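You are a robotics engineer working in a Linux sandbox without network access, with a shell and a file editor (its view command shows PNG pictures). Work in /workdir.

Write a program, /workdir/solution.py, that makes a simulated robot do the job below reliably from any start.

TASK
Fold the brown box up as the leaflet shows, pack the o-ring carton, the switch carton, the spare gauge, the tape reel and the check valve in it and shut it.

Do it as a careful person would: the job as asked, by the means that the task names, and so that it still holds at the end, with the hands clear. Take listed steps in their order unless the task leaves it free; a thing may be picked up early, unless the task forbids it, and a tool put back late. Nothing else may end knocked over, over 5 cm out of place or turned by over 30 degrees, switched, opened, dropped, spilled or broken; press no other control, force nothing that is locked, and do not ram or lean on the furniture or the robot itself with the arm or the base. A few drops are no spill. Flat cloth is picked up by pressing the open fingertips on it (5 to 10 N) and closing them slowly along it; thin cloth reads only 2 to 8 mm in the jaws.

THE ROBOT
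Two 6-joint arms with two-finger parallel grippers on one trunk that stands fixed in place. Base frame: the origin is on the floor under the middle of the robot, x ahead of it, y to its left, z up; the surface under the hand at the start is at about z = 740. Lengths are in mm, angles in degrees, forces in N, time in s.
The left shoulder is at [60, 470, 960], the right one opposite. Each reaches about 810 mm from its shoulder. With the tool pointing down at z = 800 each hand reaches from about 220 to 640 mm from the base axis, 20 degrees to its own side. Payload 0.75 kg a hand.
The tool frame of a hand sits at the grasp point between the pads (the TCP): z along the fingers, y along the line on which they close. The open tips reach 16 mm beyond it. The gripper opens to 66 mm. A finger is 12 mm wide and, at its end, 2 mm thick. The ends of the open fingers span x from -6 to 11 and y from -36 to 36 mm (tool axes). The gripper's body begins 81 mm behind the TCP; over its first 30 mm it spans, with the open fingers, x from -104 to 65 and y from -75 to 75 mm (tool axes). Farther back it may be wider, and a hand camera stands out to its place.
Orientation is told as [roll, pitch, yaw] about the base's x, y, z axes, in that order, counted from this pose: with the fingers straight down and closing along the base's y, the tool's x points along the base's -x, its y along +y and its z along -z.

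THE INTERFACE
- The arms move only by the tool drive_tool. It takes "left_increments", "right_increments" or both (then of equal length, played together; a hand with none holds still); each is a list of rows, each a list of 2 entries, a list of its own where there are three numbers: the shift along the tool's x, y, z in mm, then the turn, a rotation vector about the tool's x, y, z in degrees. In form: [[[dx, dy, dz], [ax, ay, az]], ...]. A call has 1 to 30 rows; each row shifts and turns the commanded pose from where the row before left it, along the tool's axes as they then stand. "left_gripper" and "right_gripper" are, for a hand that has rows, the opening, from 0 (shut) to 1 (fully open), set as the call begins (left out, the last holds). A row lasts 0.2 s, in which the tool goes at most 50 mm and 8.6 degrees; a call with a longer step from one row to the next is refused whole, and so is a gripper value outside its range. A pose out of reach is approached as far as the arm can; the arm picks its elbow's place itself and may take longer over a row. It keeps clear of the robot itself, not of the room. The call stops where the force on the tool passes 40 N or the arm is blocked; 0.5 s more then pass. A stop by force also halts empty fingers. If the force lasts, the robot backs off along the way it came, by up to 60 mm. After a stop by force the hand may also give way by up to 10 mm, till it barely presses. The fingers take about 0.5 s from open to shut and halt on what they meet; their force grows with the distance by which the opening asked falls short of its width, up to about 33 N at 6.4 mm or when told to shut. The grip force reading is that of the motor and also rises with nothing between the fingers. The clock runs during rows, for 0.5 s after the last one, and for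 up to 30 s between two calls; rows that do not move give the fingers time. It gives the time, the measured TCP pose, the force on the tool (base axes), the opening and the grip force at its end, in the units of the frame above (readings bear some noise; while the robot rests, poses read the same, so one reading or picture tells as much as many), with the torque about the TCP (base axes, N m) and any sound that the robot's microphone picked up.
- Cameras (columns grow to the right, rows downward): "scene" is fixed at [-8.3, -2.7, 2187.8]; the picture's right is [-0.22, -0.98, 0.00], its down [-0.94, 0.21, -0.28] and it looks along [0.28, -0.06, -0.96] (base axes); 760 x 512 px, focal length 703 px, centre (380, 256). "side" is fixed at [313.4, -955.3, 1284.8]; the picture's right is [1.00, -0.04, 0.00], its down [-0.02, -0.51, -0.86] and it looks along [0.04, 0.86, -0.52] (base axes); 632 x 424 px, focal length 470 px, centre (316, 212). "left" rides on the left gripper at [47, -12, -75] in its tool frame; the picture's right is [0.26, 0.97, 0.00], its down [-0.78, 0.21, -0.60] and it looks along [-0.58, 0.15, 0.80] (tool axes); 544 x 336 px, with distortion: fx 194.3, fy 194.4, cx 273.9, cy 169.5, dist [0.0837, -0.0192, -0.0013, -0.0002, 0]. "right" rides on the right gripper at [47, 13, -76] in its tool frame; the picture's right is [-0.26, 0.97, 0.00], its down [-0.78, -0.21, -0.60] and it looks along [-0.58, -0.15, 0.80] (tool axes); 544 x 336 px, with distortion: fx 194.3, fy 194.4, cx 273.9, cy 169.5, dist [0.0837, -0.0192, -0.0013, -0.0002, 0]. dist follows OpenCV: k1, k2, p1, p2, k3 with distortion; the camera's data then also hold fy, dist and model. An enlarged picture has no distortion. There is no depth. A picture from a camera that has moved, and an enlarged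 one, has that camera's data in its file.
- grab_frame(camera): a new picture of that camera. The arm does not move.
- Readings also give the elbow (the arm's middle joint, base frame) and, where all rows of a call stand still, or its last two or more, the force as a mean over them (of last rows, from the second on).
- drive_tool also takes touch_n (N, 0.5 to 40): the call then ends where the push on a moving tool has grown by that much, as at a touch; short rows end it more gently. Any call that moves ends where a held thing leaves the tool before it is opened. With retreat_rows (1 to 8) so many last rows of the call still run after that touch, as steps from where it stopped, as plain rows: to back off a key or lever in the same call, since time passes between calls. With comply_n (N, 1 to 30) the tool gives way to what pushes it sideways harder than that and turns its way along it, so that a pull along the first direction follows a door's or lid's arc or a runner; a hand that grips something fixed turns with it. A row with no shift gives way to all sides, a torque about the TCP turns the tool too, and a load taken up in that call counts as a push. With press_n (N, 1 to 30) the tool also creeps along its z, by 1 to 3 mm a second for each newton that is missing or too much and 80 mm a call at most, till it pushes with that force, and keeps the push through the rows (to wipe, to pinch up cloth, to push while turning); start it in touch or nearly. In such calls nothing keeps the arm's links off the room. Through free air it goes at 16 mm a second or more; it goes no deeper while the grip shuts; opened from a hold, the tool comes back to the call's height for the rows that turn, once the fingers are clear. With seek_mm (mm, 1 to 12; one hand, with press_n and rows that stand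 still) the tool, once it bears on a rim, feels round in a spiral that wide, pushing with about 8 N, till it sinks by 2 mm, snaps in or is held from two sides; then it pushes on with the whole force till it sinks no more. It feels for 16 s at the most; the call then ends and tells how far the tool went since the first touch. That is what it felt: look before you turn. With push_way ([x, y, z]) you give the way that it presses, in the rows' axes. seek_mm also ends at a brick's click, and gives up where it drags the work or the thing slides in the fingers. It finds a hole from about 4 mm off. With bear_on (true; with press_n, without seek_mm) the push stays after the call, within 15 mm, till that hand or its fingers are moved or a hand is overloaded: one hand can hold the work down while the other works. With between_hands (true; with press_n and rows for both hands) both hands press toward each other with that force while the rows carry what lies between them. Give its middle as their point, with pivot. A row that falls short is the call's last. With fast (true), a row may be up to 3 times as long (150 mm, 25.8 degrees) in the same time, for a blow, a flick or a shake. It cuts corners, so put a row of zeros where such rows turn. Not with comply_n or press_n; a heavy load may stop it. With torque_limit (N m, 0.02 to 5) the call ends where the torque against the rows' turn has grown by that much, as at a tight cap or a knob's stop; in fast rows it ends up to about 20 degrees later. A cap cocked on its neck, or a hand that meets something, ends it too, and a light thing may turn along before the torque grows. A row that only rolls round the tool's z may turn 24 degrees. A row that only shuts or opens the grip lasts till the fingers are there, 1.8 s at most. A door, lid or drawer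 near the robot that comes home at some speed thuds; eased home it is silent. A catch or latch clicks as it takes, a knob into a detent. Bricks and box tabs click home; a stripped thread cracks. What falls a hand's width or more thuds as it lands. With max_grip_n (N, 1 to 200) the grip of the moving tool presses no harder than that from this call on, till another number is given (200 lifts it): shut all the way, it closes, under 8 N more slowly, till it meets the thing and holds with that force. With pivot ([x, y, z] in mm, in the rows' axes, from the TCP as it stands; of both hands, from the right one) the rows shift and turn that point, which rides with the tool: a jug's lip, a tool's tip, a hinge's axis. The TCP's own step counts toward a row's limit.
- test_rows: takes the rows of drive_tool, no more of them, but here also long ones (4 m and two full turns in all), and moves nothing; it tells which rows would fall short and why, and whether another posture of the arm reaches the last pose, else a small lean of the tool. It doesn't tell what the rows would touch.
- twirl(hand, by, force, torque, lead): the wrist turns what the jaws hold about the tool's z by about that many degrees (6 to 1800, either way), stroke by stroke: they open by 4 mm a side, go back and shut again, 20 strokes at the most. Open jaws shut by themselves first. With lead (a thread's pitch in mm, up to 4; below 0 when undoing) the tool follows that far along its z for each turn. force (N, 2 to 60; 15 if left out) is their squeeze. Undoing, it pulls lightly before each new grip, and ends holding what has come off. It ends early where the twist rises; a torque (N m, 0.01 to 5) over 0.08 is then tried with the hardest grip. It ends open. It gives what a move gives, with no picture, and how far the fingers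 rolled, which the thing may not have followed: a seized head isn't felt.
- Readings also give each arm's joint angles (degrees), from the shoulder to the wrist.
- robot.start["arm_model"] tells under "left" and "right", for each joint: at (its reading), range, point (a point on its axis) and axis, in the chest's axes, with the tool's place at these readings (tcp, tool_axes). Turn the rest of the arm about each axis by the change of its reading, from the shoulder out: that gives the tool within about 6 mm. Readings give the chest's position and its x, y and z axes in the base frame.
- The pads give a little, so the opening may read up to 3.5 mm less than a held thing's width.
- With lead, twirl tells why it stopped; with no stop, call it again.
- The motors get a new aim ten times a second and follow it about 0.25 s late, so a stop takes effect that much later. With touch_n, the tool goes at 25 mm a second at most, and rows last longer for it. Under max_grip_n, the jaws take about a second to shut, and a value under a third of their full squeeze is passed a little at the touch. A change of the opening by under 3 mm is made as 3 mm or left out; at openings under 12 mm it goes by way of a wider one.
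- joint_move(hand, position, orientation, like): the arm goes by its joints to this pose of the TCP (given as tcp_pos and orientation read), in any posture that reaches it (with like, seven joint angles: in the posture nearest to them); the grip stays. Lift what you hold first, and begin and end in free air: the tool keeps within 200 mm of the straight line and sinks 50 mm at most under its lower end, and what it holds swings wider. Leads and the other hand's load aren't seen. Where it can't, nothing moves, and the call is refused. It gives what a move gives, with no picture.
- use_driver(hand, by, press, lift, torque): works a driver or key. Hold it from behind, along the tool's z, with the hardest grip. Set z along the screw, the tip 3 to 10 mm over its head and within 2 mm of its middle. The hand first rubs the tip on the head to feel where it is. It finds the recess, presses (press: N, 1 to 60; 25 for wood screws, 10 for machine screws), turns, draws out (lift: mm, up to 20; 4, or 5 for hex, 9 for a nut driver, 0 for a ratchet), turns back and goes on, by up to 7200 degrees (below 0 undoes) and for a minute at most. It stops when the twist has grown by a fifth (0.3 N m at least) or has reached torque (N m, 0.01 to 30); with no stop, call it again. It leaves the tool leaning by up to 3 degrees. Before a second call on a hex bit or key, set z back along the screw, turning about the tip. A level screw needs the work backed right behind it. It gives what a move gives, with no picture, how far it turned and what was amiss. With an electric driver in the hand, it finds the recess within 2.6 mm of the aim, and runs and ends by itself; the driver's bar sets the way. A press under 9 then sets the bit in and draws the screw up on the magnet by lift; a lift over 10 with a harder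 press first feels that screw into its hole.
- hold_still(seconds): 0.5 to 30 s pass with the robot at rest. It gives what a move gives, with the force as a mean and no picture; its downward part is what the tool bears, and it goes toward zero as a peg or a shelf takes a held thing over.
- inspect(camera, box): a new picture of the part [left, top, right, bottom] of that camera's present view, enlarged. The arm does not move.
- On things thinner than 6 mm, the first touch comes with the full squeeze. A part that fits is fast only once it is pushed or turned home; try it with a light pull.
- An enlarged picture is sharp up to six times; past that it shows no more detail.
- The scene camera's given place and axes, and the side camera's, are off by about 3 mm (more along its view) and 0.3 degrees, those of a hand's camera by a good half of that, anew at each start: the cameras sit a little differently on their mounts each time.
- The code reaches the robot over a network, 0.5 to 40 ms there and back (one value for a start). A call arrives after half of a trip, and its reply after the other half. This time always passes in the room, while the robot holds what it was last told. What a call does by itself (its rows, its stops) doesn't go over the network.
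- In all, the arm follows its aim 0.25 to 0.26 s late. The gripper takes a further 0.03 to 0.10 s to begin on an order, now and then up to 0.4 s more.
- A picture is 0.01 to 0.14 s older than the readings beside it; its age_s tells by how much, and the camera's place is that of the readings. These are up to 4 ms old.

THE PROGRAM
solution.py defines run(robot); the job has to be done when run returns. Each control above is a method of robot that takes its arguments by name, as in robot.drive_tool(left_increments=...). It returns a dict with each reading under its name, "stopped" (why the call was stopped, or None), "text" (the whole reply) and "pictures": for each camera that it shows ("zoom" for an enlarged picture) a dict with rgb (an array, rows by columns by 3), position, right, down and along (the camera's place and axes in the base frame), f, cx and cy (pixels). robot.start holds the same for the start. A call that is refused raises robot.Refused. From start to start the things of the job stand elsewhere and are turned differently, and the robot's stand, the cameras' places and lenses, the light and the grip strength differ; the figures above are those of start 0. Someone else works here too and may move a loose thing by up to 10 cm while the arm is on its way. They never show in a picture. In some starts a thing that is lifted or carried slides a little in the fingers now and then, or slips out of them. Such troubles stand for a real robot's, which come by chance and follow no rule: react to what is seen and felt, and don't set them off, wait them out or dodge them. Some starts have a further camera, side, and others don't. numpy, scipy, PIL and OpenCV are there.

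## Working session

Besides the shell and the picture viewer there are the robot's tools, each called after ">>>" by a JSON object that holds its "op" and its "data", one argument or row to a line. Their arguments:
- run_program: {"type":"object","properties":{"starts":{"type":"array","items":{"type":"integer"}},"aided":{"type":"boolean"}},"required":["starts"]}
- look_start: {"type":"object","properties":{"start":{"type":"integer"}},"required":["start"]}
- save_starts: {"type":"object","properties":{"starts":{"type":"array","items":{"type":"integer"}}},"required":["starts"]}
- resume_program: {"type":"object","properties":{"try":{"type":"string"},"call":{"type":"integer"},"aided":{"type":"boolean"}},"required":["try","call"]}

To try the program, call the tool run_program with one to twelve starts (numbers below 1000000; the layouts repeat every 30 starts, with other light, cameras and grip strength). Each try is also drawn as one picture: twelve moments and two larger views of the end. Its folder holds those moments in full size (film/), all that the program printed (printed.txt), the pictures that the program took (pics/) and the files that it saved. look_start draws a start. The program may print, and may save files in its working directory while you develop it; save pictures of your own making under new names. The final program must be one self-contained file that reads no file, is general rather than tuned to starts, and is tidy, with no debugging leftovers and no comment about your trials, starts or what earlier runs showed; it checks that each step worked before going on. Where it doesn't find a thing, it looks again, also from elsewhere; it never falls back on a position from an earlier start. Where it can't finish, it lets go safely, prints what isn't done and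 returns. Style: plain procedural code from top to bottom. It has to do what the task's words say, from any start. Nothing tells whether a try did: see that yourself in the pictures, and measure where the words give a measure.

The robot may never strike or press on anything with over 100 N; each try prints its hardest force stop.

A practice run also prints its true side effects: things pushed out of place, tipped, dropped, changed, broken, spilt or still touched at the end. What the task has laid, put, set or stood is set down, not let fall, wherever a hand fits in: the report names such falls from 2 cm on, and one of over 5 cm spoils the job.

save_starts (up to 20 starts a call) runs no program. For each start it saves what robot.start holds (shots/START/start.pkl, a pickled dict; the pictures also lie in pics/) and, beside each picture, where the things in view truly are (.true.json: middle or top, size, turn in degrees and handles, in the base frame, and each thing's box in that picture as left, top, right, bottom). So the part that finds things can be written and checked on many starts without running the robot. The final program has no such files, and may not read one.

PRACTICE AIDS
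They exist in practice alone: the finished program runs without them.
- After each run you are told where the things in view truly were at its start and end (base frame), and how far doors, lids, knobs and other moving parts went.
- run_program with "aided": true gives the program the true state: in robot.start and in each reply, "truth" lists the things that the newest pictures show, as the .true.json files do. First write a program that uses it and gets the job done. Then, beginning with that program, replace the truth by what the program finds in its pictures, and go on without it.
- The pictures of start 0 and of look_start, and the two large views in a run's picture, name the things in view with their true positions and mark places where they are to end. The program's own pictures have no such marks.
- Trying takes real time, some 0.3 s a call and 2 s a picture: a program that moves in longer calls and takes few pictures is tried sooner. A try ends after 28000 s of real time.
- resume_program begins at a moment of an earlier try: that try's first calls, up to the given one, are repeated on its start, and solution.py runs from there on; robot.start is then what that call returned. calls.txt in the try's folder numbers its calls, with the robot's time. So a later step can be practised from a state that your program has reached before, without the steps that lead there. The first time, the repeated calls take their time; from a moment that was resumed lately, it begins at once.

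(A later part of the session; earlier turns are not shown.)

```bash
cd /workdir && ls && wc -l *.py && cat core.py
```

```text
box.py
boxpose.json
calres.pkl
core.py
dev.py
find.py
geo_fit.py
idfit.py
lib.py
lid.py
mont.py
o1.txt
o2.txt
ops.py
ops_pinch_old.py
ops_sweep_old.py
pack.py
pics
plan.py
runs
see.py
shots
solution.py
start0
t1.py
t2.py
t3.py
t4.py
t5.py
t6.py
t7.py
t8.py
t9.py
tools.py
v
   231 box.py
   232 core.py
    82 dev.py
   163 find.py
    23 geo_fit.py
    33 idfit.py
   121 lib.py
   138 lid.py
    15 mont.py
   393 ops.py
   282 ops_pinch_old.py
   279 ops_sweep_old.py
   119 pack.py
    90 plan.py
   215 see.py
     8 solution.py
    14 t1.py
    13 t2.py
    16 t3.py
    11 t4.py
    25 t5.py
    13 t6.py
    20 t7.py
     6 t8.py
    12 t9.py
     5 tools.py
  2559 total
import re
from types import SimpleNamespace

import cv2
import numpy as np
from scipy.optimize import least_squares
from scipy.spatial import ConvexHull, cKDTree
from scipy.spatial.transform import Rotation

HANDS = ("left", "right")
SHOULDER = {"left": np.array([60.0, 470.0, 960.0]), "right": np.array([60.0, -470.0, 960.0])}
SENSE = {"left": -1.0, "right": 1.0}
DOWN = np.diag([-1.0, 1.0, -1.0])
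TIP = np.array([2.5, 0.0, 16.0])
UP = np.array([0.0, 0.0, 1.0])
STIFFNESS = np.array([43.0, 265.0, 227.0, 10.4, 37.0, 10.4])
TABLE = 740.0

S = SimpleNamespace()


class Trouble(Exception):
    """A step that cannot be finished."""


def unit(v):
    v = np.asarray(v, float)
    return v / np.linalg.norm(v)


def turn(axis, degrees):
    return cv2.Rodrigues(np.asarray(axis, float) * np.radians(degrees))[0]


def rot_y(a):
    c, s = np.cos(a), np.sin(a)
    return np.array([[c, 0, s], [0, 1, 0], [-s, 0, c]])


def rot_z(a):
    c, s = np.cos(a), np.sin(a)
    return np.array([[c, -s, 0], [s, c, 0], [0, 0, 1]])


def rotvec(R):
    return Rotation.from_matrix(R).as_rotvec()


def wrap(degrees):
    return (degrees + 180.0) % 360.0 - 180.0


def frame(z, y):
    """Tool axes with the fingers along z, closing as nearly as may be along y."""
    z = unit(z)
    y = np.asarray(y, float)
    y = unit(y - (y @ z) * z)
    return np.column_stack([np.cross(y, z), y, z])


def lean(azimuth, tilt, roll=0.0):
    """Tool axes with the fingers leaning from straight down toward an azimuth."""
    a, t, r = np.radians([azimuth, tilt, roll])
    return rot_z(a) @ rot_y(-t) @ DOWN @ rot_z(r)


def forward(hand, q):
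    """Fingertip pose, and the elbow's and wrist's places, at these joint angles."""
    a = np.radians(q)
    waist = rot_z(SENSE[hand] * a[0])
    fore = waist @ rot_y(a[1] + a[2])
    R = fore @ rot_z(SENSE[hand] * a[3]) @ rot_y(a[4]) @ rot_z(SENSE[hand] * a[5])
    elbow = SHOULDER[hand] + waist @ rot_y(a[1]) @ [59.5, 0.0, 300.0]
    wrist = elbow + 300.0 * fore[:, 2]
    return wrist + 200.0 * R[:, 2] + R @ TIP, R, elbow, wrist


def inverse(hand, p, R):
    """Joint angles for a fingertip pose, elbow up; also the shoulder-to-wrist span."""
    w = p - R @ TIP - 200.0 * R[:, 2] - SHOULDER[hand]
    azimuth, span = np.arctan2(w[1], w[0]), np.linalg.norm(w)
    upper, kink = np.hypot(300.0, 59.5), np.arctan2(59.5, 300.0)
    bend = np.arccos(np.clip((span**2 - upper**2 - 300.0**2) / (600.0 * upper), -1, 1))
    lift = np.arctan2(np.hypot(w[0], w[1]), w[2]) - kink
    lift -= np.arctan2(300.0 * np.sin(bend), upper + 300.0 * np.cos(bend))
    M = (rot_z(azimuth) @ rot_y(lift + bend + kink)).T @ R
    s = SENSE[hand]
    q = [s * azimuth, lift, bend + kink, s * np.arctan2(M[1, 2], M[0, 2]),
         np.arccos(np.clip(M[2, 2], -1, 1)), s * np.arctan2(M[2, 1], -M[2, 0])]
    return np.degrees(q), span


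def sag_and_play(q):
    """How far each joint rests from its aim under gravity, and its friction's dead band."""
    a = np.radians(q)
    fore = np.sin(a[1] + a[2])
    hand = fore * np.cos(a[4]) + np.cos(a[1] + a[2]) * np.sin(a[4]) * np.cos(a[3])
    lift = 0.87 * np.sin(a[1]) + 0.95 * fore + 0.15 * hand - 0.12
    sag = np.array([0, lift, 0.37 * fore + 0.16 * hand + 0.25, 0, 0, 0])
    return sag, np.array([0.24, 0.25 + 0.38 * lift, 0.4, 0.09, 0.06, 0.28])


def give(hand, q, force):
    """The joints' deflection (degrees) at which the fingertip pushes with this force."""
    p = forward(hand, q)[0]
    levers = np.array([forward(hand, q + 0.01 * e)[0] - p for e in np.eye(6)])
    return np.degrees(levers @ force / np.radians(0.01) / 1000.0 / STIFFNESS)


def read_joints(hand):
    R = Rotation.from_euler("xyz", S.reply[hand + "_orientation"], degrees=True).as_matrix() @ DOWN
    return inverse(hand, np.array(S.reply[hand + "_tcp_pos"]) + R @ TIP, R)[0]


def true_pose(hand, q):
    return forward(hand, q + S.offset[hand])[:2]


def joints_for(hand, p, R):
    return inverse(hand, p, R)[0] - S.offset[hand]


def where(hand):
    """Where the fingertips are now."""
    return true_pose(hand, read_joints(hand))


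def take_over(hand):
    """Start steering a hand from where it is, by giving it a command that is known exactly."""
    q = read_joints(hand)
    p, R = forward(hand, q - sag_and_play(q)[0])[:2]
    S.reply = S.robot.joint_move(hand=hand, position=(p - R @ TIP).tolist(),
                                 orientation=Rotation.from_matrix(R @ DOWN).as_euler("xyz", degrees=True).tolist())
    heard(S.reply)
    q = read_joints(hand)
    S.arm[hand] = SimpleNamespace(command=(p, R), wish=q, way=np.zeros(6), trim=np.zeros(6),
                                  goal=(*true_pose(hand, q), np.zeros(3)))


def begin(robot):
    S.robot, S.reply, S.arm, S.clicks = robot, robot.start, {}, 0
    S.offset = {hand: np.zeros(6) for hand in HANDS}
    for hand in HANDS:
        take_over(hand)


def line(start, end, pace):
    """Steps (place, axes, push), one for each row, on the straight way between two steps."""
    spin = rotvec(end[1] @ start[1].T)
    n = int(np.ceil(max(1, np.linalg.norm(end[0] - start[0]) / pace,
                        np.linalg.norm(end[2] - start[2]) / 2.5,
                        np.degrees(np.linalg.norm(spin)) / min(6.0, 0.6 * pace + 1.0))))
    return [(start[0] + (end[0] - start[0]) * k / n, cv2.Rodrigues(spin * k / n)[0] @ start[1],
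             start[2] + (end[2] - start[2]) * k / n) for k in range(1, n + 1)]


def route(hand, points, pace=25.0):
    """Steps from the hand's goal through points: (place, axes, push); None keeps what was."""
    steps = [S.arm[hand].goal]
    for point in points:
        point = (point + (None, None))[:3] if isinstance(point, tuple) else (point, None, None)
        end = tuple(old if new is None else np.asarray(new, float) for old, new in zip(steps[-1], point))
        steps += line(steps[-1], end, pace)
    return steps[1:]


def row_for(hand, step):
    """The row that brings the hand to its next step, allowing for sag and friction."""
    arm = S.arm[hand]
    q = joints_for(hand, step[0], step[1])
    wish = q + give(hand, q, step[2]) if step[2].any() else q
    arm.way = np.clip(arm.way + (wish - arm.wish) / 0.05, -1, 1)
    sag, play = sag_and_play(q)
    p, R = forward(hand, wish - sag + play * arm.way + arm.trim)[:2]
    p0, R0 = arm.command
    arm.command, arm.wish, arm.goal = (p, R), wish, step
    return [(R0.T @ (p - R @ TIP - p0 + R0 @ TIP)).tolist(), np.degrees(rotvec(R0.T @ R)).tolist()]


def drive(paths, grips=None, wait=2, **options):
    """Play steps for one hand or both; grips are openings in mm."""
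    count, losses = max(len(path) for path in paths.values()) + wait, 0
    paths = {hand: path or [S.arm[hand].goal] for hand, path in paths.items()}
    while count > 0:
        paths = {hand: path + path[-1:] * (count - len(path)) for hand, path in paths.items()}
        goals = {hand: [S.arm[hand].goal] for hand in HANDS}
        call = {hand + "_increments": [row_for(hand, step) for step in path[:30]] for hand, path in paths.items()}
        call.update({hand + "_gripper": opening / 66.0 for hand, opening in (grips or {}).items()})
        S.reply = S.robot.drive_tool(**call, **options)
        heard(S.reply)
        S.clicks += S.reply["text"].count("click")
        stopped = S.reply["stopped"] or ("a pose is out of reach" if "out of reach" in S.reply["text"] else "")
        if not stopped:
            paths, count = {hand: path[30:] for hand, path in paths.items()}, count - 30
            continue
        for hand in HANDS:
            take_over(hand)
        losses += 1
        if "left the tool" not in stopped or losses > 4:
            raise Trouble(stopped)
        row = min(int(re.search(r"\d+", stopped).group()), count) - 1
        paths = {**goals, **{hand: path[row:] for hand, path in paths.items()}}
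        paths = {hand: line(S.arm[hand].goal, path[0], 25.0) + path[1:] for hand, path in paths.items()}
        count = max(len(path) for path in paths.values()) + 1


def heard(reply):
    pass


def move(hand, *points, pace=25.0, grip=None, wait=2, **options):
    drive({hand: route(hand, points, pace)}, None if grip is None else {hand: grip}, wait, **options)


def swing(hand, pose, pace=5.0):
    """Poses on the way that the joints take to a pose."""
    a, b = joints_for(hand, *S.arm[hand].goal[:2]), joints_for(hand, *pose)
    n = int(np.ceil(max(1, np.max(np.abs(b - a) / np.array([0.6, 0.6, 0.8, 1, 0.8, 1])) / pace)))
    poses = [true_pose(hand, a + (b - a) * k / n) for k in range(1, n)] + [pose]
    return route(hand, poses, 36.0)


def settle(hand, within=0.8, tries=2):
    """In free air, take up what the hand still lacks of its goal."""
    arm = S.arm[hand]
    for _ in range(tries):
        if np.linalg.norm(where(hand)[0] - arm.goal[0]) < within:
            return
        q = read_joints(hand)
        arm.trim += np.clip(arm.wish - q, -1.5, 1.5)
        arm.wish = q
        drive({hand: [arm.goal]})
```

```bash
cd /workdir && cat box.py plan.py
```

```text
# The blank in its own axes (y toward the lid): parent, a point on the crease, way outward, outline.
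def mirrored(outline):
    return [(-x, y) for x, y in outline][::-1]


SIDE = [(101.5, -83.2), (154.4, -83.2), (154.4, 83.2), (101.5, 83.2)]
EAR = [(104.8, 83.3), (152.6, 83.3), (152.6, 122.6), (142.6, 143.1), (104.8, 143.1)]
FRONT_EAR = [(x, -y) for x, y in EAR][::-1]
WING = [(97, 146), (105, 147.4), (114.9, 153.7), (124, 164), (133, 178), (141.7, 195.4), (141.3, 278.5), (97, 295.8)]
PANELS = {
    "base": (None, (0, 0), (0, 1), [(-101.5, -86.5), (101.5, -86.5), (101.5, 86.5), (-101.5, 86.5)]),
    "side+": ("base", (101.5, 0), (1, 0), SIDE),
    "side-": ("base", (-101.5, 0), (-1, 0), mirrored(SIDE)),
    "front ear+": ("side+", (0, -83.25), (0, -1), FRONT_EAR),
    "front ear-": ("side-", (0, -83.25), (0, -1), mirrored(FRONT_EAR)),
    "back ear+": ("side+", (0, 83.25), (0, 1), EAR),
    "back ear-": ("side-", (0, 83.25), (0, 1), mirrored(EAR)),
    "front": ("base", (0, -86.5), (0, -1), [(-103, -139.5), (103, -139.5), (103, -86.5), (-103, -86.5)]),
    "rim": ("front", (0, -139.5), (0, -1), [(-99, -146.3), (99, -146.3), (99, -139.5), (-99, -139.5)]),
    "inner": ("rim", (0, -146.3), (0, -1), [(-96, -197.5), (96, -197.5), (99, -146.3), (-99, -146.3)]),
    "back": ("base", (0, 86.5), (0, 1), [(-101.2, 86.5), (101.2, 86.5), (101.2, 139.6), (-101.2, 139.6)]),
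    "lid": ("back", (0, 139.6), (0, 1), [(-97.3, 139.6), (97.3, 139.6), (97.3, 302.5), (-97.3, 302.5)]),
    "wing+": ("lid", (97, 0), (1, 0), WING),
    "wing-": ("lid", (-97, 0), (-1, 0), mirrored(WING)),
    "flap": ("lid", (0, 302.5), (0, 1), [(-92, 302.5), (92, 302.5), (80, 347), (-80, 347)]),
}
POSE = ["x", "y", "yaw"]


def within(name, points, margin=0.0):
    """Which of these points, in the blank's axes, lie on a panel."""
    a = np.array(PANELS[name][3], float)
    along = np.roll(a, -1, 0) - a
    out = np.column_stack([along[:, 1], -along[:, 0]]) / np.linalg.norm(along, axis=1)[:, None]
    return (points[:, :2] @ out.T - (a * out).sum(1) <= margin).all(1)


def cut_edges(name):
    """Points every few mm along the cut edges of a panel, each with its outward direction."""
    corners, rows = np.array(PANELS[name][3], float), []
    for a, b in zip(corners, np.roll(corners, -1, 0)):
        n, along = max(1, int(np.linalg.norm(b - a) / 4)), unit(b - a)
        rows += [[*(a + (b - a) * (k + 0.5) / n), 0, along[1], -along[0], 0] for k in range(n)]
    rows = np.array(rows)
    keep = ~np.any([within(other, rows[:, :3] + rows[:, 3:]) for other in PANELS], 0)
    if name == "inner":
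        rows[(rows[:, 1] < -197) & (abs(abs(rows[:, 0]) - 55.5) < 16), 1] -= 3.0
    return rows[keep]


EDGES = {name: cut_edges(name) for name in PANELS}


def flat_box(x, y, yaw):
    return {**dict.fromkeys(list(PANELS)[1:], 0.0), "x": x, "y": y, "yaw": yaw}


def placed(box):
    """Rotation and shift that take each panel from the blank's axes to where it is."""
    poses = {"base": (rot_z(np.radians(box["yaw"])), np.array([box["x"], box["y"], TABLE + 1.5]))}
    for name, (parent, point, (dx, dy), _) in list(PANELS.items())[1:]:
        R, t = poses[parent]
        bent, point = R @ turn((dy, -dx, 0), box[name]), np.array([*point, 0.0])
        poses[name] = (bent, t + R @ point - bent @ point)
    return poses


def hand_hulls(p, R, opening):
    """Corner points of the convex parts of a hand."""
    def block(*rings):
        return p + np.array([(x, y, z) for xs, ys, z in rings for x in xs for y in ys], float) @ R.T
    w = opening / 2
    fingers = [block(((-6, 6), (s * w, s * (w + 2)), 0), ((-21, 25), (s * (w + 3), s * (w + 24)), -55),
                     ((-25, 30), (s * (w + 4), s * (w + 24)), -88)) for s in (1, -1)]
    return fingers + [block(((-15, 35), (-75, 75), -88), ((-15, 35), (-75, 75), -117)),
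                      block(((-104, 40), (-27, 27), -117), ((-104, 40), (-27, 27), -160)),
                      block(((45, 65), (-25, 25), -83), ((20, 65), (-25, 25), -117)),
                      block(((-35, 35), (-35, 35), -117), ((-35, 35), (-35, 35), -216))]


def other(hand):
    return HANDS[hand == "left"]


def arm_hulls(hand, pose=None, width=None):
    """Corner points of the convex parts of a hand and its arm, where they are or would be."""
    p, R = pose or where(hand)
    _, _, elbow, wrist = forward(hand, inverse(hand, p, R)[0])
    cube = 32 * np.array([(x, y, z) for x in (-1, 1) for y in (-1, 1) for z in (-1, 1)])
    links = [np.vstack([a + cube, b + cube]) for a, b in ((wrist, elbow), (elbow, SHOULDER[hand]))]
    return hand_hulls(p, R, opening(hand) if width is None else width) + links


def box_point(x, y, z=0.0):
    """A place given in the box's axes, z from the table."""
    return rot_z(np.radians(S.box["yaw"])) @ [x, y, z] + [S.box["x"], S.box["y"], TABLE]


def camera_of(picture):
    return np.column_stack([picture[k] for k in ("right", "down", "along")]), np.array(picture["position"], float)


def project(picture, camera, points):
    """Pixel places of points."""
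    local = (points - camera[1]) @ camera[0]
    x, y = local[:, :2].T / np.maximum(local[:, 2], 1.0)
    k1, k2, p1, p2 = picture.get("dist", np.zeros(5))[:4]
    r2 = np.minimum(x * x + y * y, 3.2)
    radial = 1 + k1 * r2 + k2 * r2 * r2
    x, y = x * radial + 2 * p1 * x * y + p2 * (r2 + 2 * x * x), y * radial + p1 * (r2 + 2 * y * y) + 2 * p2 * x * y
    return np.column_stack([picture["cx"] + picture["f"] * x, picture["cy"] + picture.get("fy", picture["f"]) * y])


def cardness(rgb):
    """High on the card's faces, near zero on the table and on cut edges."""
    red, green, blue = cv2.split(cv2.GaussianBlur(rgb.astype(np.float32), (0, 0), 0.6))
    table, card = (blue > 1.15 * red) & (blue > 40), (red > 1.35 * blue) & (red > 50) & (green > 0.65 * red)
    level = red - (np.median(red[table] / blue[table]) if table.sum() > 200 else 0.6) * blue
    return level / (np.median(level[card]) if card.sum() > 200 else 100.0)


def first_hit(poses, eye, points, skip=None):
    """At what fraction of the way from the eye to each point a panel is met (inf for none)."""
    best = np.full(len(points), np.inf)
    for name, (R, t) in poses.items():
        if name != skip:
            origin, rays = (eye - t) @ R, (points - eye) @ R
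            for face in (1.5, -1.5):
                k = (face - origin[2]) / np.where(abs(rays[:, 2]) < 1e-6, 1e-6, rays[:, 2])
                best = np.where((k > 0) & within(name, origin + k[:, None] * rays), np.minimum(best, k), best)
    return best


def edge_near(image, pixels, normal, reach):
    """Where the image falls most steeply along each normal, and whether that is a clear edge."""
    width = max(1.0, reach / 4)
    steps, n = np.arange(-reach - width, reach + width + 0.1, 0.5), int(2 * width)
    grid = (pixels[:, None] + steps[:, None] * normal[:, None]).astype(np.float32)
    total = cv2.remap(image, grid, None, cv2.INTER_LINEAR, borderValue=np.nan)
    blind = np.cumsum(np.isnan(total), 1)
    total = np.cumsum(np.clip(np.nan_to_num(total), -0.2, 1.3), 1)
    step = (2 * total[:, n:-n] - total[:, :-2 * n] - total[:, 2 * n:]) / n
    step[blind[:, 2 * n:] > blind[:, :-2 * n]] = 0
    offsets = steps[n:-n] + 0.25
    k = np.clip(np.argmax(step * (1 - 0.3 * (offsets / reach) ** 2), 1), 1, len(offsets) - 2)
    before, peak, after = (step[np.arange(len(k)), k + d] for d in (-1, 0, 1))
    shift = offsets[k] + 0.25 * (before - after) / np.minimum(before - 2 * peak + after, -1e-6)
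    good = (peak > 0.2) & (peak >= np.maximum(before, after)) & (np.minimum(before, after) > 0)
    return pixels + shift[:, None] * normal, good


def normals(picture, camera, points, along):
    """Pixel places of points on edges, and the unit normals of the edges there."""
    pixels = project(picture, camera, points)
    tangent = project(picture, camera, points + along) - pixels
    return pixels, tangent[:, ::-1] * [1, -1] / (np.linalg.norm(tangent, axis=1)[:, None] + 1e-9)


def find_edges(view, camera, poses, reach, names=tuple(PANELS)[1:]):
    """Look for the box's cut edges near where they should be: (panel, points, pixels, normals)."""
    found, eye, width = [], camera[1], max(1.0, reach / 4)
    for name in names:
        R, t = poses[name]
        facing = np.sign((eye - t) @ R[:, 2])
        local = EDGES[name][:, :3] + 1.5 * facing * UP
        points, out = local @ R.T + t, EDGES[name][:, 3:] @ R.T
        pixels, normal = normals(view.picture, camera, points, np.cross(R[:, 2], out))
        scale = ((project(view.picture, camera, points + out) - pixels) * normal).sum(1)
        normal, scale = normal * np.sign(scale)[:, None], abs(scale) + 1e-6
        cut = ((project(view.picture, camera, points - 3 * facing * R[:, 2]) - pixels) * normal).sum(1)
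        clear = np.isinf(first_hit(poses, eye, points + out * (2 * width / scale)[:, None], name))
        good = (clear | (cut > 1.5 * width)) & (first_hit(poses, eye, points, name) > 0.99)
        good &= (25 * scale > 2 * width) & ((points - eye) @ camera[0][:, 2] > 20)
        if good.any():
            pixels, seen = edge_near(view.card, pixels[good], normal[good], reach)
            found.append((name, local[good][seen], pixels[seen], normal[good][seen]))
    return found


def fit(views, model, spread, reaches):
    """Adjust numbers, each of a known spread about zero, till the box's edges lie on those in the views.

    The model gives, for these numbers, the box and each view's camera. Also returned: the numbers'
    remaining spread, and for each panel how many edge points agree.
    """
    def misses(numbers, edges):
        box, cameras = model(numbers)
        poses = placed(box)
        return np.concatenate([np.zeros(0)] + [
            ((project(view.picture, camera, local @ poses[name][0].T + poses[name][1]) - pixels) * normal).sum(1)
            for view, camera, found in zip(views, cameras, edges) for name, local, pixels, normal in found])
    numbers, spread = np.zeros(len(spread)), np.array(spread, float)
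    for reach in reaches:
        box, cameras = model(numbers)
        edges = [find_edges(view, camera, placed(box), reach) for view, camera in zip(views, cameras)]
        miss = misses(numbers, edges)
        slopes = np.array([misses(numbers + 0.01 * e * spread, edges) - miss for e in np.eye(len(spread))]).T / 0.01
        change, noise = np.zeros(len(spread)), max(0.6, reach / 6)
        for soft in (6, 4, 3, 2, 1.5, 1, 1):
            weight = 0.3 / noise**2 / (1 + ((miss + slopes @ change) / (soft * noise)) ** 2) ** 2
            normal = slopes.T @ (slopes * weight[:, None]) + np.eye(len(spread))
            change = np.linalg.solve(normal, -slopes.T @ (miss * weight) - numbers / spread)
        numbers += change * spread
    names = np.array([name for found in edges for name, local, _, _ in found for _ in local])
    agree = abs(miss + slopes @ change) < 1.0
    return numbers, spread * np.sqrt(np.diag(np.linalg.inv(normal))), {n: int(agree[names == n].sum()) for n in PANELS}


def view_of(picture, camera, hulls):
    """A picture made ready for fitting, blind where the robot's parts stand before the lens."""
    card = cardness(picture["rgb"])
    blind = np.zeros(card.shape, np.uint8)
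    for corners in hulls:
        k = np.linspace(0, 1, 6)[:, None, None, None]
        points = (k * corners[:, None] + (1 - k) * corners[None]).reshape(-1, 3)
        points = points[(points - camera[1]) @ camera[0][:, 2] > 15]
        if len(points) > 2:
            pixels = np.clip(project(picture, camera, points), -3000, 4000)
            cv2.fillConvexPoly(blind, cv2.convexHull(pixels.astype(np.int32)), 1)
    dark = picture["rgb"].max(2) < 0.55 * np.percentile(picture["rgb"].max(2), 75)
    card[cv2.dilate(cv2.dilate(blind, np.ones((11, 11))) & dark, np.ones((5, 5))) > 0] = np.nan
    red, green, blue = cv2.split(cv2.GaussianBlur(picture["rgb"].astype(np.float32), (0, 0), 1.0))
    brown = ((red > 1.4 * blue) & (green > 0.65 * red) & (red > 0.95 * green)).astype(np.float32) - (blue > 1.05 * red)
    return SimpleNamespace(picture=picture, camera=camera, card=card, brown=brown * ~np.isnan(card))


def shifted(camera, numbers):
    """A camera turned about its own place (degrees, base axes) and shifted."""
    return turn(numbers[:3], 1) @ camera[0], camera[1] + numbers[3:6]


def hand_solid(width):
    """The faces of a hand's convex parts, their corners, and points all over them, in tool axes."""
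    width = round(width / 11) * 11
    if width not in SOLIDS:
        parts = hand_hulls(np.zeros(3), np.eye(3), width)
        faces = [np.unique(ConvexHull(part).equations.round(3), axis=0) for part in parts]
        grid = np.mgrid[-104:66:14, -75:76:15, -216:1:12].reshape(3, -1).T.astype(float)
        depth = np.min([(grid @ f[:, :3].T + f[:, 3]).max(1) for f in faces], 0)
        SOLIDS[width] = faces, np.vstack(parts), np.vstack(parts + [grid[(depth <= 1) & (depth > -11)]])
    return SOLIDS[width]


SOLIDS = {}


def room(pose, points):
    """How far a hand (place, axes, opening) is from the nearest of some points."""
    local = (points - pose[0]) @ pose[1]
    local = local[(abs(local - [-20, 0, -108]) < [145, 135, 168]).all(1)]
    if not len(local):
        return 60.0
    return min((local @ f[:, :3].T + f[:, 3]).max(1).min() for f in hand_solid(pose[2])[0])


def hand_points(poses):
    """Points all over a hand as it takes these poses."""
    points = np.vstack([p + hand_solid(width)[2] @ R.T for p, R, width in poses])
    return points[np.unique(np.round(points / 12) @ [1e6, 1e3, 1], return_index=True)[1]]


def panel_grid(name):
    corners = np.array(PANELS[name][3], float)
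    grid = np.mgrid[-160:160:12, -200:350:12].reshape(2, -1).T
    rim = [np.linspace(a, b, int(np.linalg.norm(b - a) / 7) + 2) for a, b in zip(corners, np.roll(corners, -1, 0))]
    points = np.vstack(rim + [grid[within(name, grid, -4)]])
    return np.column_stack([points, np.zeros(len(points))])


GRIDS = {name: panel_grid(name) for name in PANELS}


def card_points(box, names=PANELS):
    """Points on those parts of the named panels that stand off the table."""
    poses = placed(box)
    points = np.vstack([GRIDS[name] @ poses[name][0].T + poses[name][1] for name in names])
    return points[points[:, 2] > TABLE + 10]


def family(name):
    """A panel and all that hang on it."""
    return [name] + [n for child in PANELS if PANELS[child][0] == name for n in family(child)]


def shortfall(value, least, wanted):
    """0 for a margin as wide as wanted, 1 for the least that will do, and steeply more below that."""
    k = max(0.0, (wanted - value) / (wanted - least))
    return k * k if k <= 1 else 10 * k


def strain(hand, poses):
    """How near an arm comes to its limits, to its stand or to the table in a series of poses."""
    solved = [inverse(hand, p, R) for p, R, _ in poses]
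    q, span = np.array([s[0] for s in solved]), max(s[1] for s in solved)
    corners = np.vstack([p + (lambda c: c[c[:, 2] < -1])(hand_solid(width)[1]) @ R.T for p, R, width in poses])
    return (shortfall(-span, -594, -555) + shortfall(-q[:, 1].max(), -68, -60)
            + shortfall(q[:, 4].min(), 12, 25) + shortfall(-q[:, 4].max(), -121, -108)
            + shortfall(-abs(q[:, [3, 5]]).max(), -168, -150) + shortfall(-abs(np.diff(q, axis=0)).max(), -70, -25)
            + shortfall(np.maximum(corners[:, 0] - 175, corners[:, 2] - 855).min(), 0, 15)
            + shortfall(corners[:, 2].min() - TABLE, 5, 15))


def ranked(options, poses_of, obstacles, within=1):
    """Options (dislike, hand, ...) with their costs, best first; obstacles are (points, least, wanted)."""
    trials = [(option, poses_of(*option[1:])) for option in options]
    trials = sorted([(option[0] + strain(option[1], poses), option, poses) for option, poses in trials], key=lambda t: t[0])
    results, best = [], np.inf
    for cost, option, poses in trials:
        if cost > best + within:
            break
        cost += sum(shortfall(min(room(pose, points) for pose in poses), least, wanted) for points, least, wanted in obstacles)
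        results.append((cost, option[1:]))
        best = min(best, cost)
    return sorted(results, key=lambda r: r[0])


def around(skip=None):
    """The leaflet and the loose things, as an obstacle."""
    return np.vstack([S.leaflet] + [body(name, *place) for name, place in S.things.items() if name != skip]), 2, 15
```

```bash
cd /workdir && cat see.py
```

```text
def opening(hand):
    return S.reply[hand + "_gripper_width"]


def note_mounts(start):
    """Each hand camera's pose in its tool's axes."""
    S.mount, S.slip = {}, {hand: np.zeros(3) for hand in HANDS}
    for hand in HANDS:
        (p, R), (axes, eye) = forward(hand, read_joints(hand))[:2], camera_of(start["pictures"][hand])
        S.mount[hand] = (R.T @ axes, R.T @ (eye - p))


def hand_view(hand):
    """A view from a hand's camera, with the joint angles at which it was taken."""
    reply = S.robot.grab_frame(camera=hand)
    heard(reply)
    picture = reply["pictures"][hand]
    axes, eye = camera_of(picture)
    R = Rotation.from_matrix(axes @ S.mount[hand][0].T).as_matrix()
    p = eye - R @ S.mount[hand][1]
    q = inverse(hand, p, R)[0]
    hulls = hand_hulls(*true_pose(hand, q), opening(hand))[:2] + arm_hulls(other(hand))
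    view = view_of(picture, hand_camera(hand, q + S.offset[hand]), hulls)
    view.hand, view.q = hand, q
    return view


def hand_camera(hand, q):
    p, R = forward(hand, q)[:2]
    return R @ S.mount[hand][0], p + R @ (S.mount[hand][1] + S.slip[hand])


def scene_view(centre=None, half=0.0):
    """A view from the overhead camera: all of it, or enlarged about a place."""
    if centre is None:
        reply = S.robot.grab_frame(camera="scene")
        S.scene = picture = reply["pictures"]["scene"]
    else:
        corners = project(S.scene, shifted(camera_of(S.scene), S.scene_error),
                          centre + half * np.array([[1, 0, 0], [0, 1, 0], [-1, 0, 0], [0, -1, 0]]))
        middle, radius = corners.mean(0), np.linalg.norm(corners - corners.mean(0), axis=1).max()
        limit = np.array(S.scene["rgb"].shape[1::-1])
        box = np.concatenate([np.clip(middle - radius, 0, limit - 20), np.clip(middle + radius, 20, limit)])
        reply = S.robot.inspect(camera="scene", box=box.astype(int).tolist())
        picture = reply["pictures"]["zoom"]
    heard(reply)
    view = view_of(picture, shifted(camera_of(picture), S.scene_error), arm_hulls("left") + arm_hulls("right"))
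    view.hand = None
    return view


def search_box(view):
    """Find the box, folded as it is known to be, anywhere on the table."""
    score, xs, ys = from_above(view, view.brown, TABLE, 4.0)
    score, best = np.pad(score, 100), (-np.inf,)
    for yaw in range(0, 360, 3):
        shape = np.zeros((201, 201), np.uint8)
        for name, (R, t) in placed({**S.box, "x": 0, "y": 0, "yaw": yaw}).items():
            corners = np.array(PANELS[name][3]) @ R[:2, :2].T + t[:2]
            cv2.fillConvexPoly(shape, np.round(corners[:, ::-1] / 4 + 100).astype(np.int32), 1)
        pattern = 2.0 * shape - cv2.dilate(shape, np.ones((9, 9)))
        _, value, _, (column, row) = cv2.minMaxLoc(cv2.matchTemplate(score, pattern.astype(np.float32), cv2.TM_CCORR))
        best = max(best, (value / abs(pattern).sum(), xs[row], ys[column], yaw))
    S.box.update(x=best[1], y=best[2], yaw=best[3])
    return best[0] > 0.5


def correct(hand, change):
    """Take a hand's joints to be off by so much more."""
    arm = S.arm[hand]
    loaded = inverse(hand, *arm.goal[:2])[0] + change
    S.offset[hand] = S.offset[hand] + change
    arm.goal = (*forward(hand, loaded)[:2], arm.goal[2])


def fit_box(views, spreads, reaches):
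    """Fit the named measures of the box to views, and with them the joints of the hands that took them."""
    names, before = list(spreads), dict(S.box)

    def model(numbers):
        box = {**before, **{name: before[name] + change for name, change in zip(names, numbers)}}
        return box, [hand_camera(view.hand, view.q + S.offset[view.hand] + slack) if view.hand else shifted(view.camera, slack)
                     for view, slack in zip(views, numbers[len(names):].reshape(-1, 6))]
    slack = [[0.15, 0.3, 0.3, 0.6, 0.6, 0.6] if view.hand else [0.01, 0.01, 0.01, 0.2, 0.2, 0.2] for view in views]
    numbers, doubt, agree = fit(views, model, [*spreads.values(), *np.ravel(slack)], reaches)
    S.box, cameras = model(numbers)
    seen(views, cameras, numbers[len(names):], agree)
    for view, slack in zip(views, numbers[len(names):].reshape(-1, 6)):
        if view.hand:
            correct(view.hand, slack)
    return agree


def outline_fits(view, poses):
    """How well the box's outline covers the brown in a view and leaves the table free, in square mm."""
    shape = np.zeros(view.brown.shape, np.uint8)
    for name, (R, t) in poses.items():
        corners = np.array(PANELS[name][3], float) @ R[:, :2].T + t
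        cv2.fillConvexPoly(shape, np.round(project(view.picture, view.camera, corners) * 8).astype(np.int32), 1, shift=3)
    return view.brown[shape > 0].sum() * (np.linalg.norm(view.camera[1] - box_point(0, 0)) / view.picture["f"]) ** 2


def scan(views, name, low, high):
    """Set a fold to the angle at which the outline and edges of all that hangs on it fit best."""
    angles, scores = np.arange(low, high + 1, 2.0), []
    for angle in angles:
        poses = placed({**S.box, name: angle})
        scores.append(sum(outline_fits(view, poses) / 16 + sum(len(found[1]) for found in find_edges(view, view.camera, poses, 2, family(name)))
                          for view in views) - 0.1 * abs(angle - S.box[name]))
    S.box[name] = angles[np.argmax(np.convolve(np.pad(scores, 1, "edge"), [1, 2, 1], "valid"))]


def bent():
    return [name for name in list(PANELS)[1:] if S.box[name]]


def look_over(*changed):
    """With the hands out of the way, see from above where the box lies and how these folds stand."""
    park()
    poses = placed(S.box)
    points = np.vstack([GRIDS[name] @ R.T + t for name, (R, t) in poses.items()])
    middle = (points.min(0) + points.max(0)) / 2
    views = [scene_view(middle, np.linalg.norm(points - middle, axis=1).max() + 10)]
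    spreads = {"x": 8, "y": 8, "yaw": 3, **{name: 10 if name in changed else 2 for name in bent()}}
    fit_box(views, spreads, (16, 10, 6, 3))
    if changed:
        R, t = placed(S.box)[changed[0]]
        views.append(scene_view(R @ GRIDS[changed[0]].mean(0) + t, 150))
    for name in changed:
        scan(views, name, -70 if "ear" in name else 0.01, S.box[name] + 40)
    return fit_box(views, spreads, (4, 3, 2))


def look_close(*hands):
    """Bring these hands and the box to agree, by the hands' own cameras."""
    return fit_box([hand_view(hand) for hand in hands], {"x": 1.5, "y": 1.5, "yaw": 0.4, **dict.fromkeys(bent(), 3)}, (10, 6, 4, 3))


def seen(views, cameras, slack=None, agree=None):
    pass


def finger_slip(hand, views):
    """How far a hand's camera sits off its stated place, from the outline of the open fingertips."""
    points, along = [], []
    for s in (1, -1):
        corners = np.array([(10.1, s * 45.2, -22), (6.5, s * 33, 0), (-4, s * 33, 0), (-11.8, s * 35.1, -22)])
        for a, b in zip(corners, corners[1:]):
            points += list(np.linspace(a, b, 12)[2:-2])
            along += [s * unit(a - b)] * 8
    points, picture, (axes, eye) = np.array(points), views[0].picture, S.mount[hand]
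    bright = np.max([view.picture["rgb"].max(2) for view in views], 0).astype(np.float32)
    dark = np.clip(1.25 - 1.5 * bright / np.median(bright[:100]), 0, 1)
    slip = np.zeros(3)
    for reach in (14, 8, 4, 3):
        pixels, normal = normals(picture, (axes, eye + slip), points, np.array(along))
        pixels, good = edge_near(dark, pixels, normal, reach)
        slip = least_squares(lambda d: np.r_[((project(picture, (axes, eye + d), points) - pixels) * normal).sum(1)[good], d / 8],
                             slip, loss="soft_l1", f_scale=0.5).x
    return slip


def park(hands=HANDS):
    """Take hands up and out to their own sides."""
    poses = {hand: (np.array([330.0, -SENSE[hand] * 560, 1020.0]), lean(SENSE[hand] * 10, 5)) for hand in hands}
    away = [hand for hand in hands if np.linalg.norm(S.arm[hand].goal[0] - poses[hand][0]) > 40]
    for hand in away:
        rise(hand)
    if away:
        drive({hand: swing(hand, poses[hand]) for hand in away})
    for hand in away:
        take_over(hand)


def rise(hand, height=830.0):
    p = S.arm[hand].goal[0]
    if p[2] < height - 1:
        move(hand, (p, None, np.zeros(3)), p + (height - p[2]) * UP, wait=0)


def calibrate():
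    """Find the blank, and learn from it how far the joints and cameras are off."""
    S.scene_error, S.box = np.zeros(6), flat_box(0, 0, 0)
    park()
    if not any(search_box(scene_view()) for _ in range(3)):
        raise Trouble("the blank is not to be seen")
    fit_box([scene_view()], {"x": 10, "y": 10, "yaw": 4}, (10, 6, 3, 2))
    overhead, views = scene_view(box_point(0, 70), 330), []
    for hand in HANDS:
        s = -SENSE[hand]
        for x, y, z, facing, azimuth, tilt in ((330, 280, 880, -50, 0, 0), (480, 210, 850, -115, -45, 15), (440, 60, 860, -90, -10, 25),
                                               (310, 70, 850, -15, -90, 20), (330, 150, 890, -45, 135, 15), (380, 200, 830, -75, -100, 25)):
            R = lean(s * azimuth, tilt, s * (azimuth - facing))
            drive({hand: swing(hand, (np.array([x, s * y + 0.5 * S.box["y"], z]), R))}, {hand: 66}, wait=4)
            views.append(hand_view(hand))
        S.slip[hand] = finger_slip(hand, views[-6:])
        park([hand])

    def model(numbers):
        offset = dict(zip(HANDS, (numbers[3:9], numbers[9:15])))
        box = flat_box(*(numbers[:3] + [S.box[name] for name in POSE]))
        return box, [hand_camera(view.hand, view.q + offset[view.hand]) for view in views]
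    numbers, _, agree = fit(views, model, [8, 8, 0.6] + [1, 1.5, 1.5, 3, 3, 3] * 2, (36, 30, 22, 14, 8, 5, 3, 3))
    S.box, cameras = model(numbers)
    seen(views, cameras)
    if sum(agree.values()) < 600:
        raise Trouble("the hand cameras do not show the blank")
    correct("left", numbers[3:9])
    correct("right", numbers[9:15])
    S.scene_error = fit([overhead], lambda numbers: (S.box, [shifted(overhead.camera, numbers)]),
                        [0.3, 0.3, 0.3, 3, 3, 6], (30, 20, 10, 5, 3))[0]
    survey(scene_view())
    S.things = {}
```

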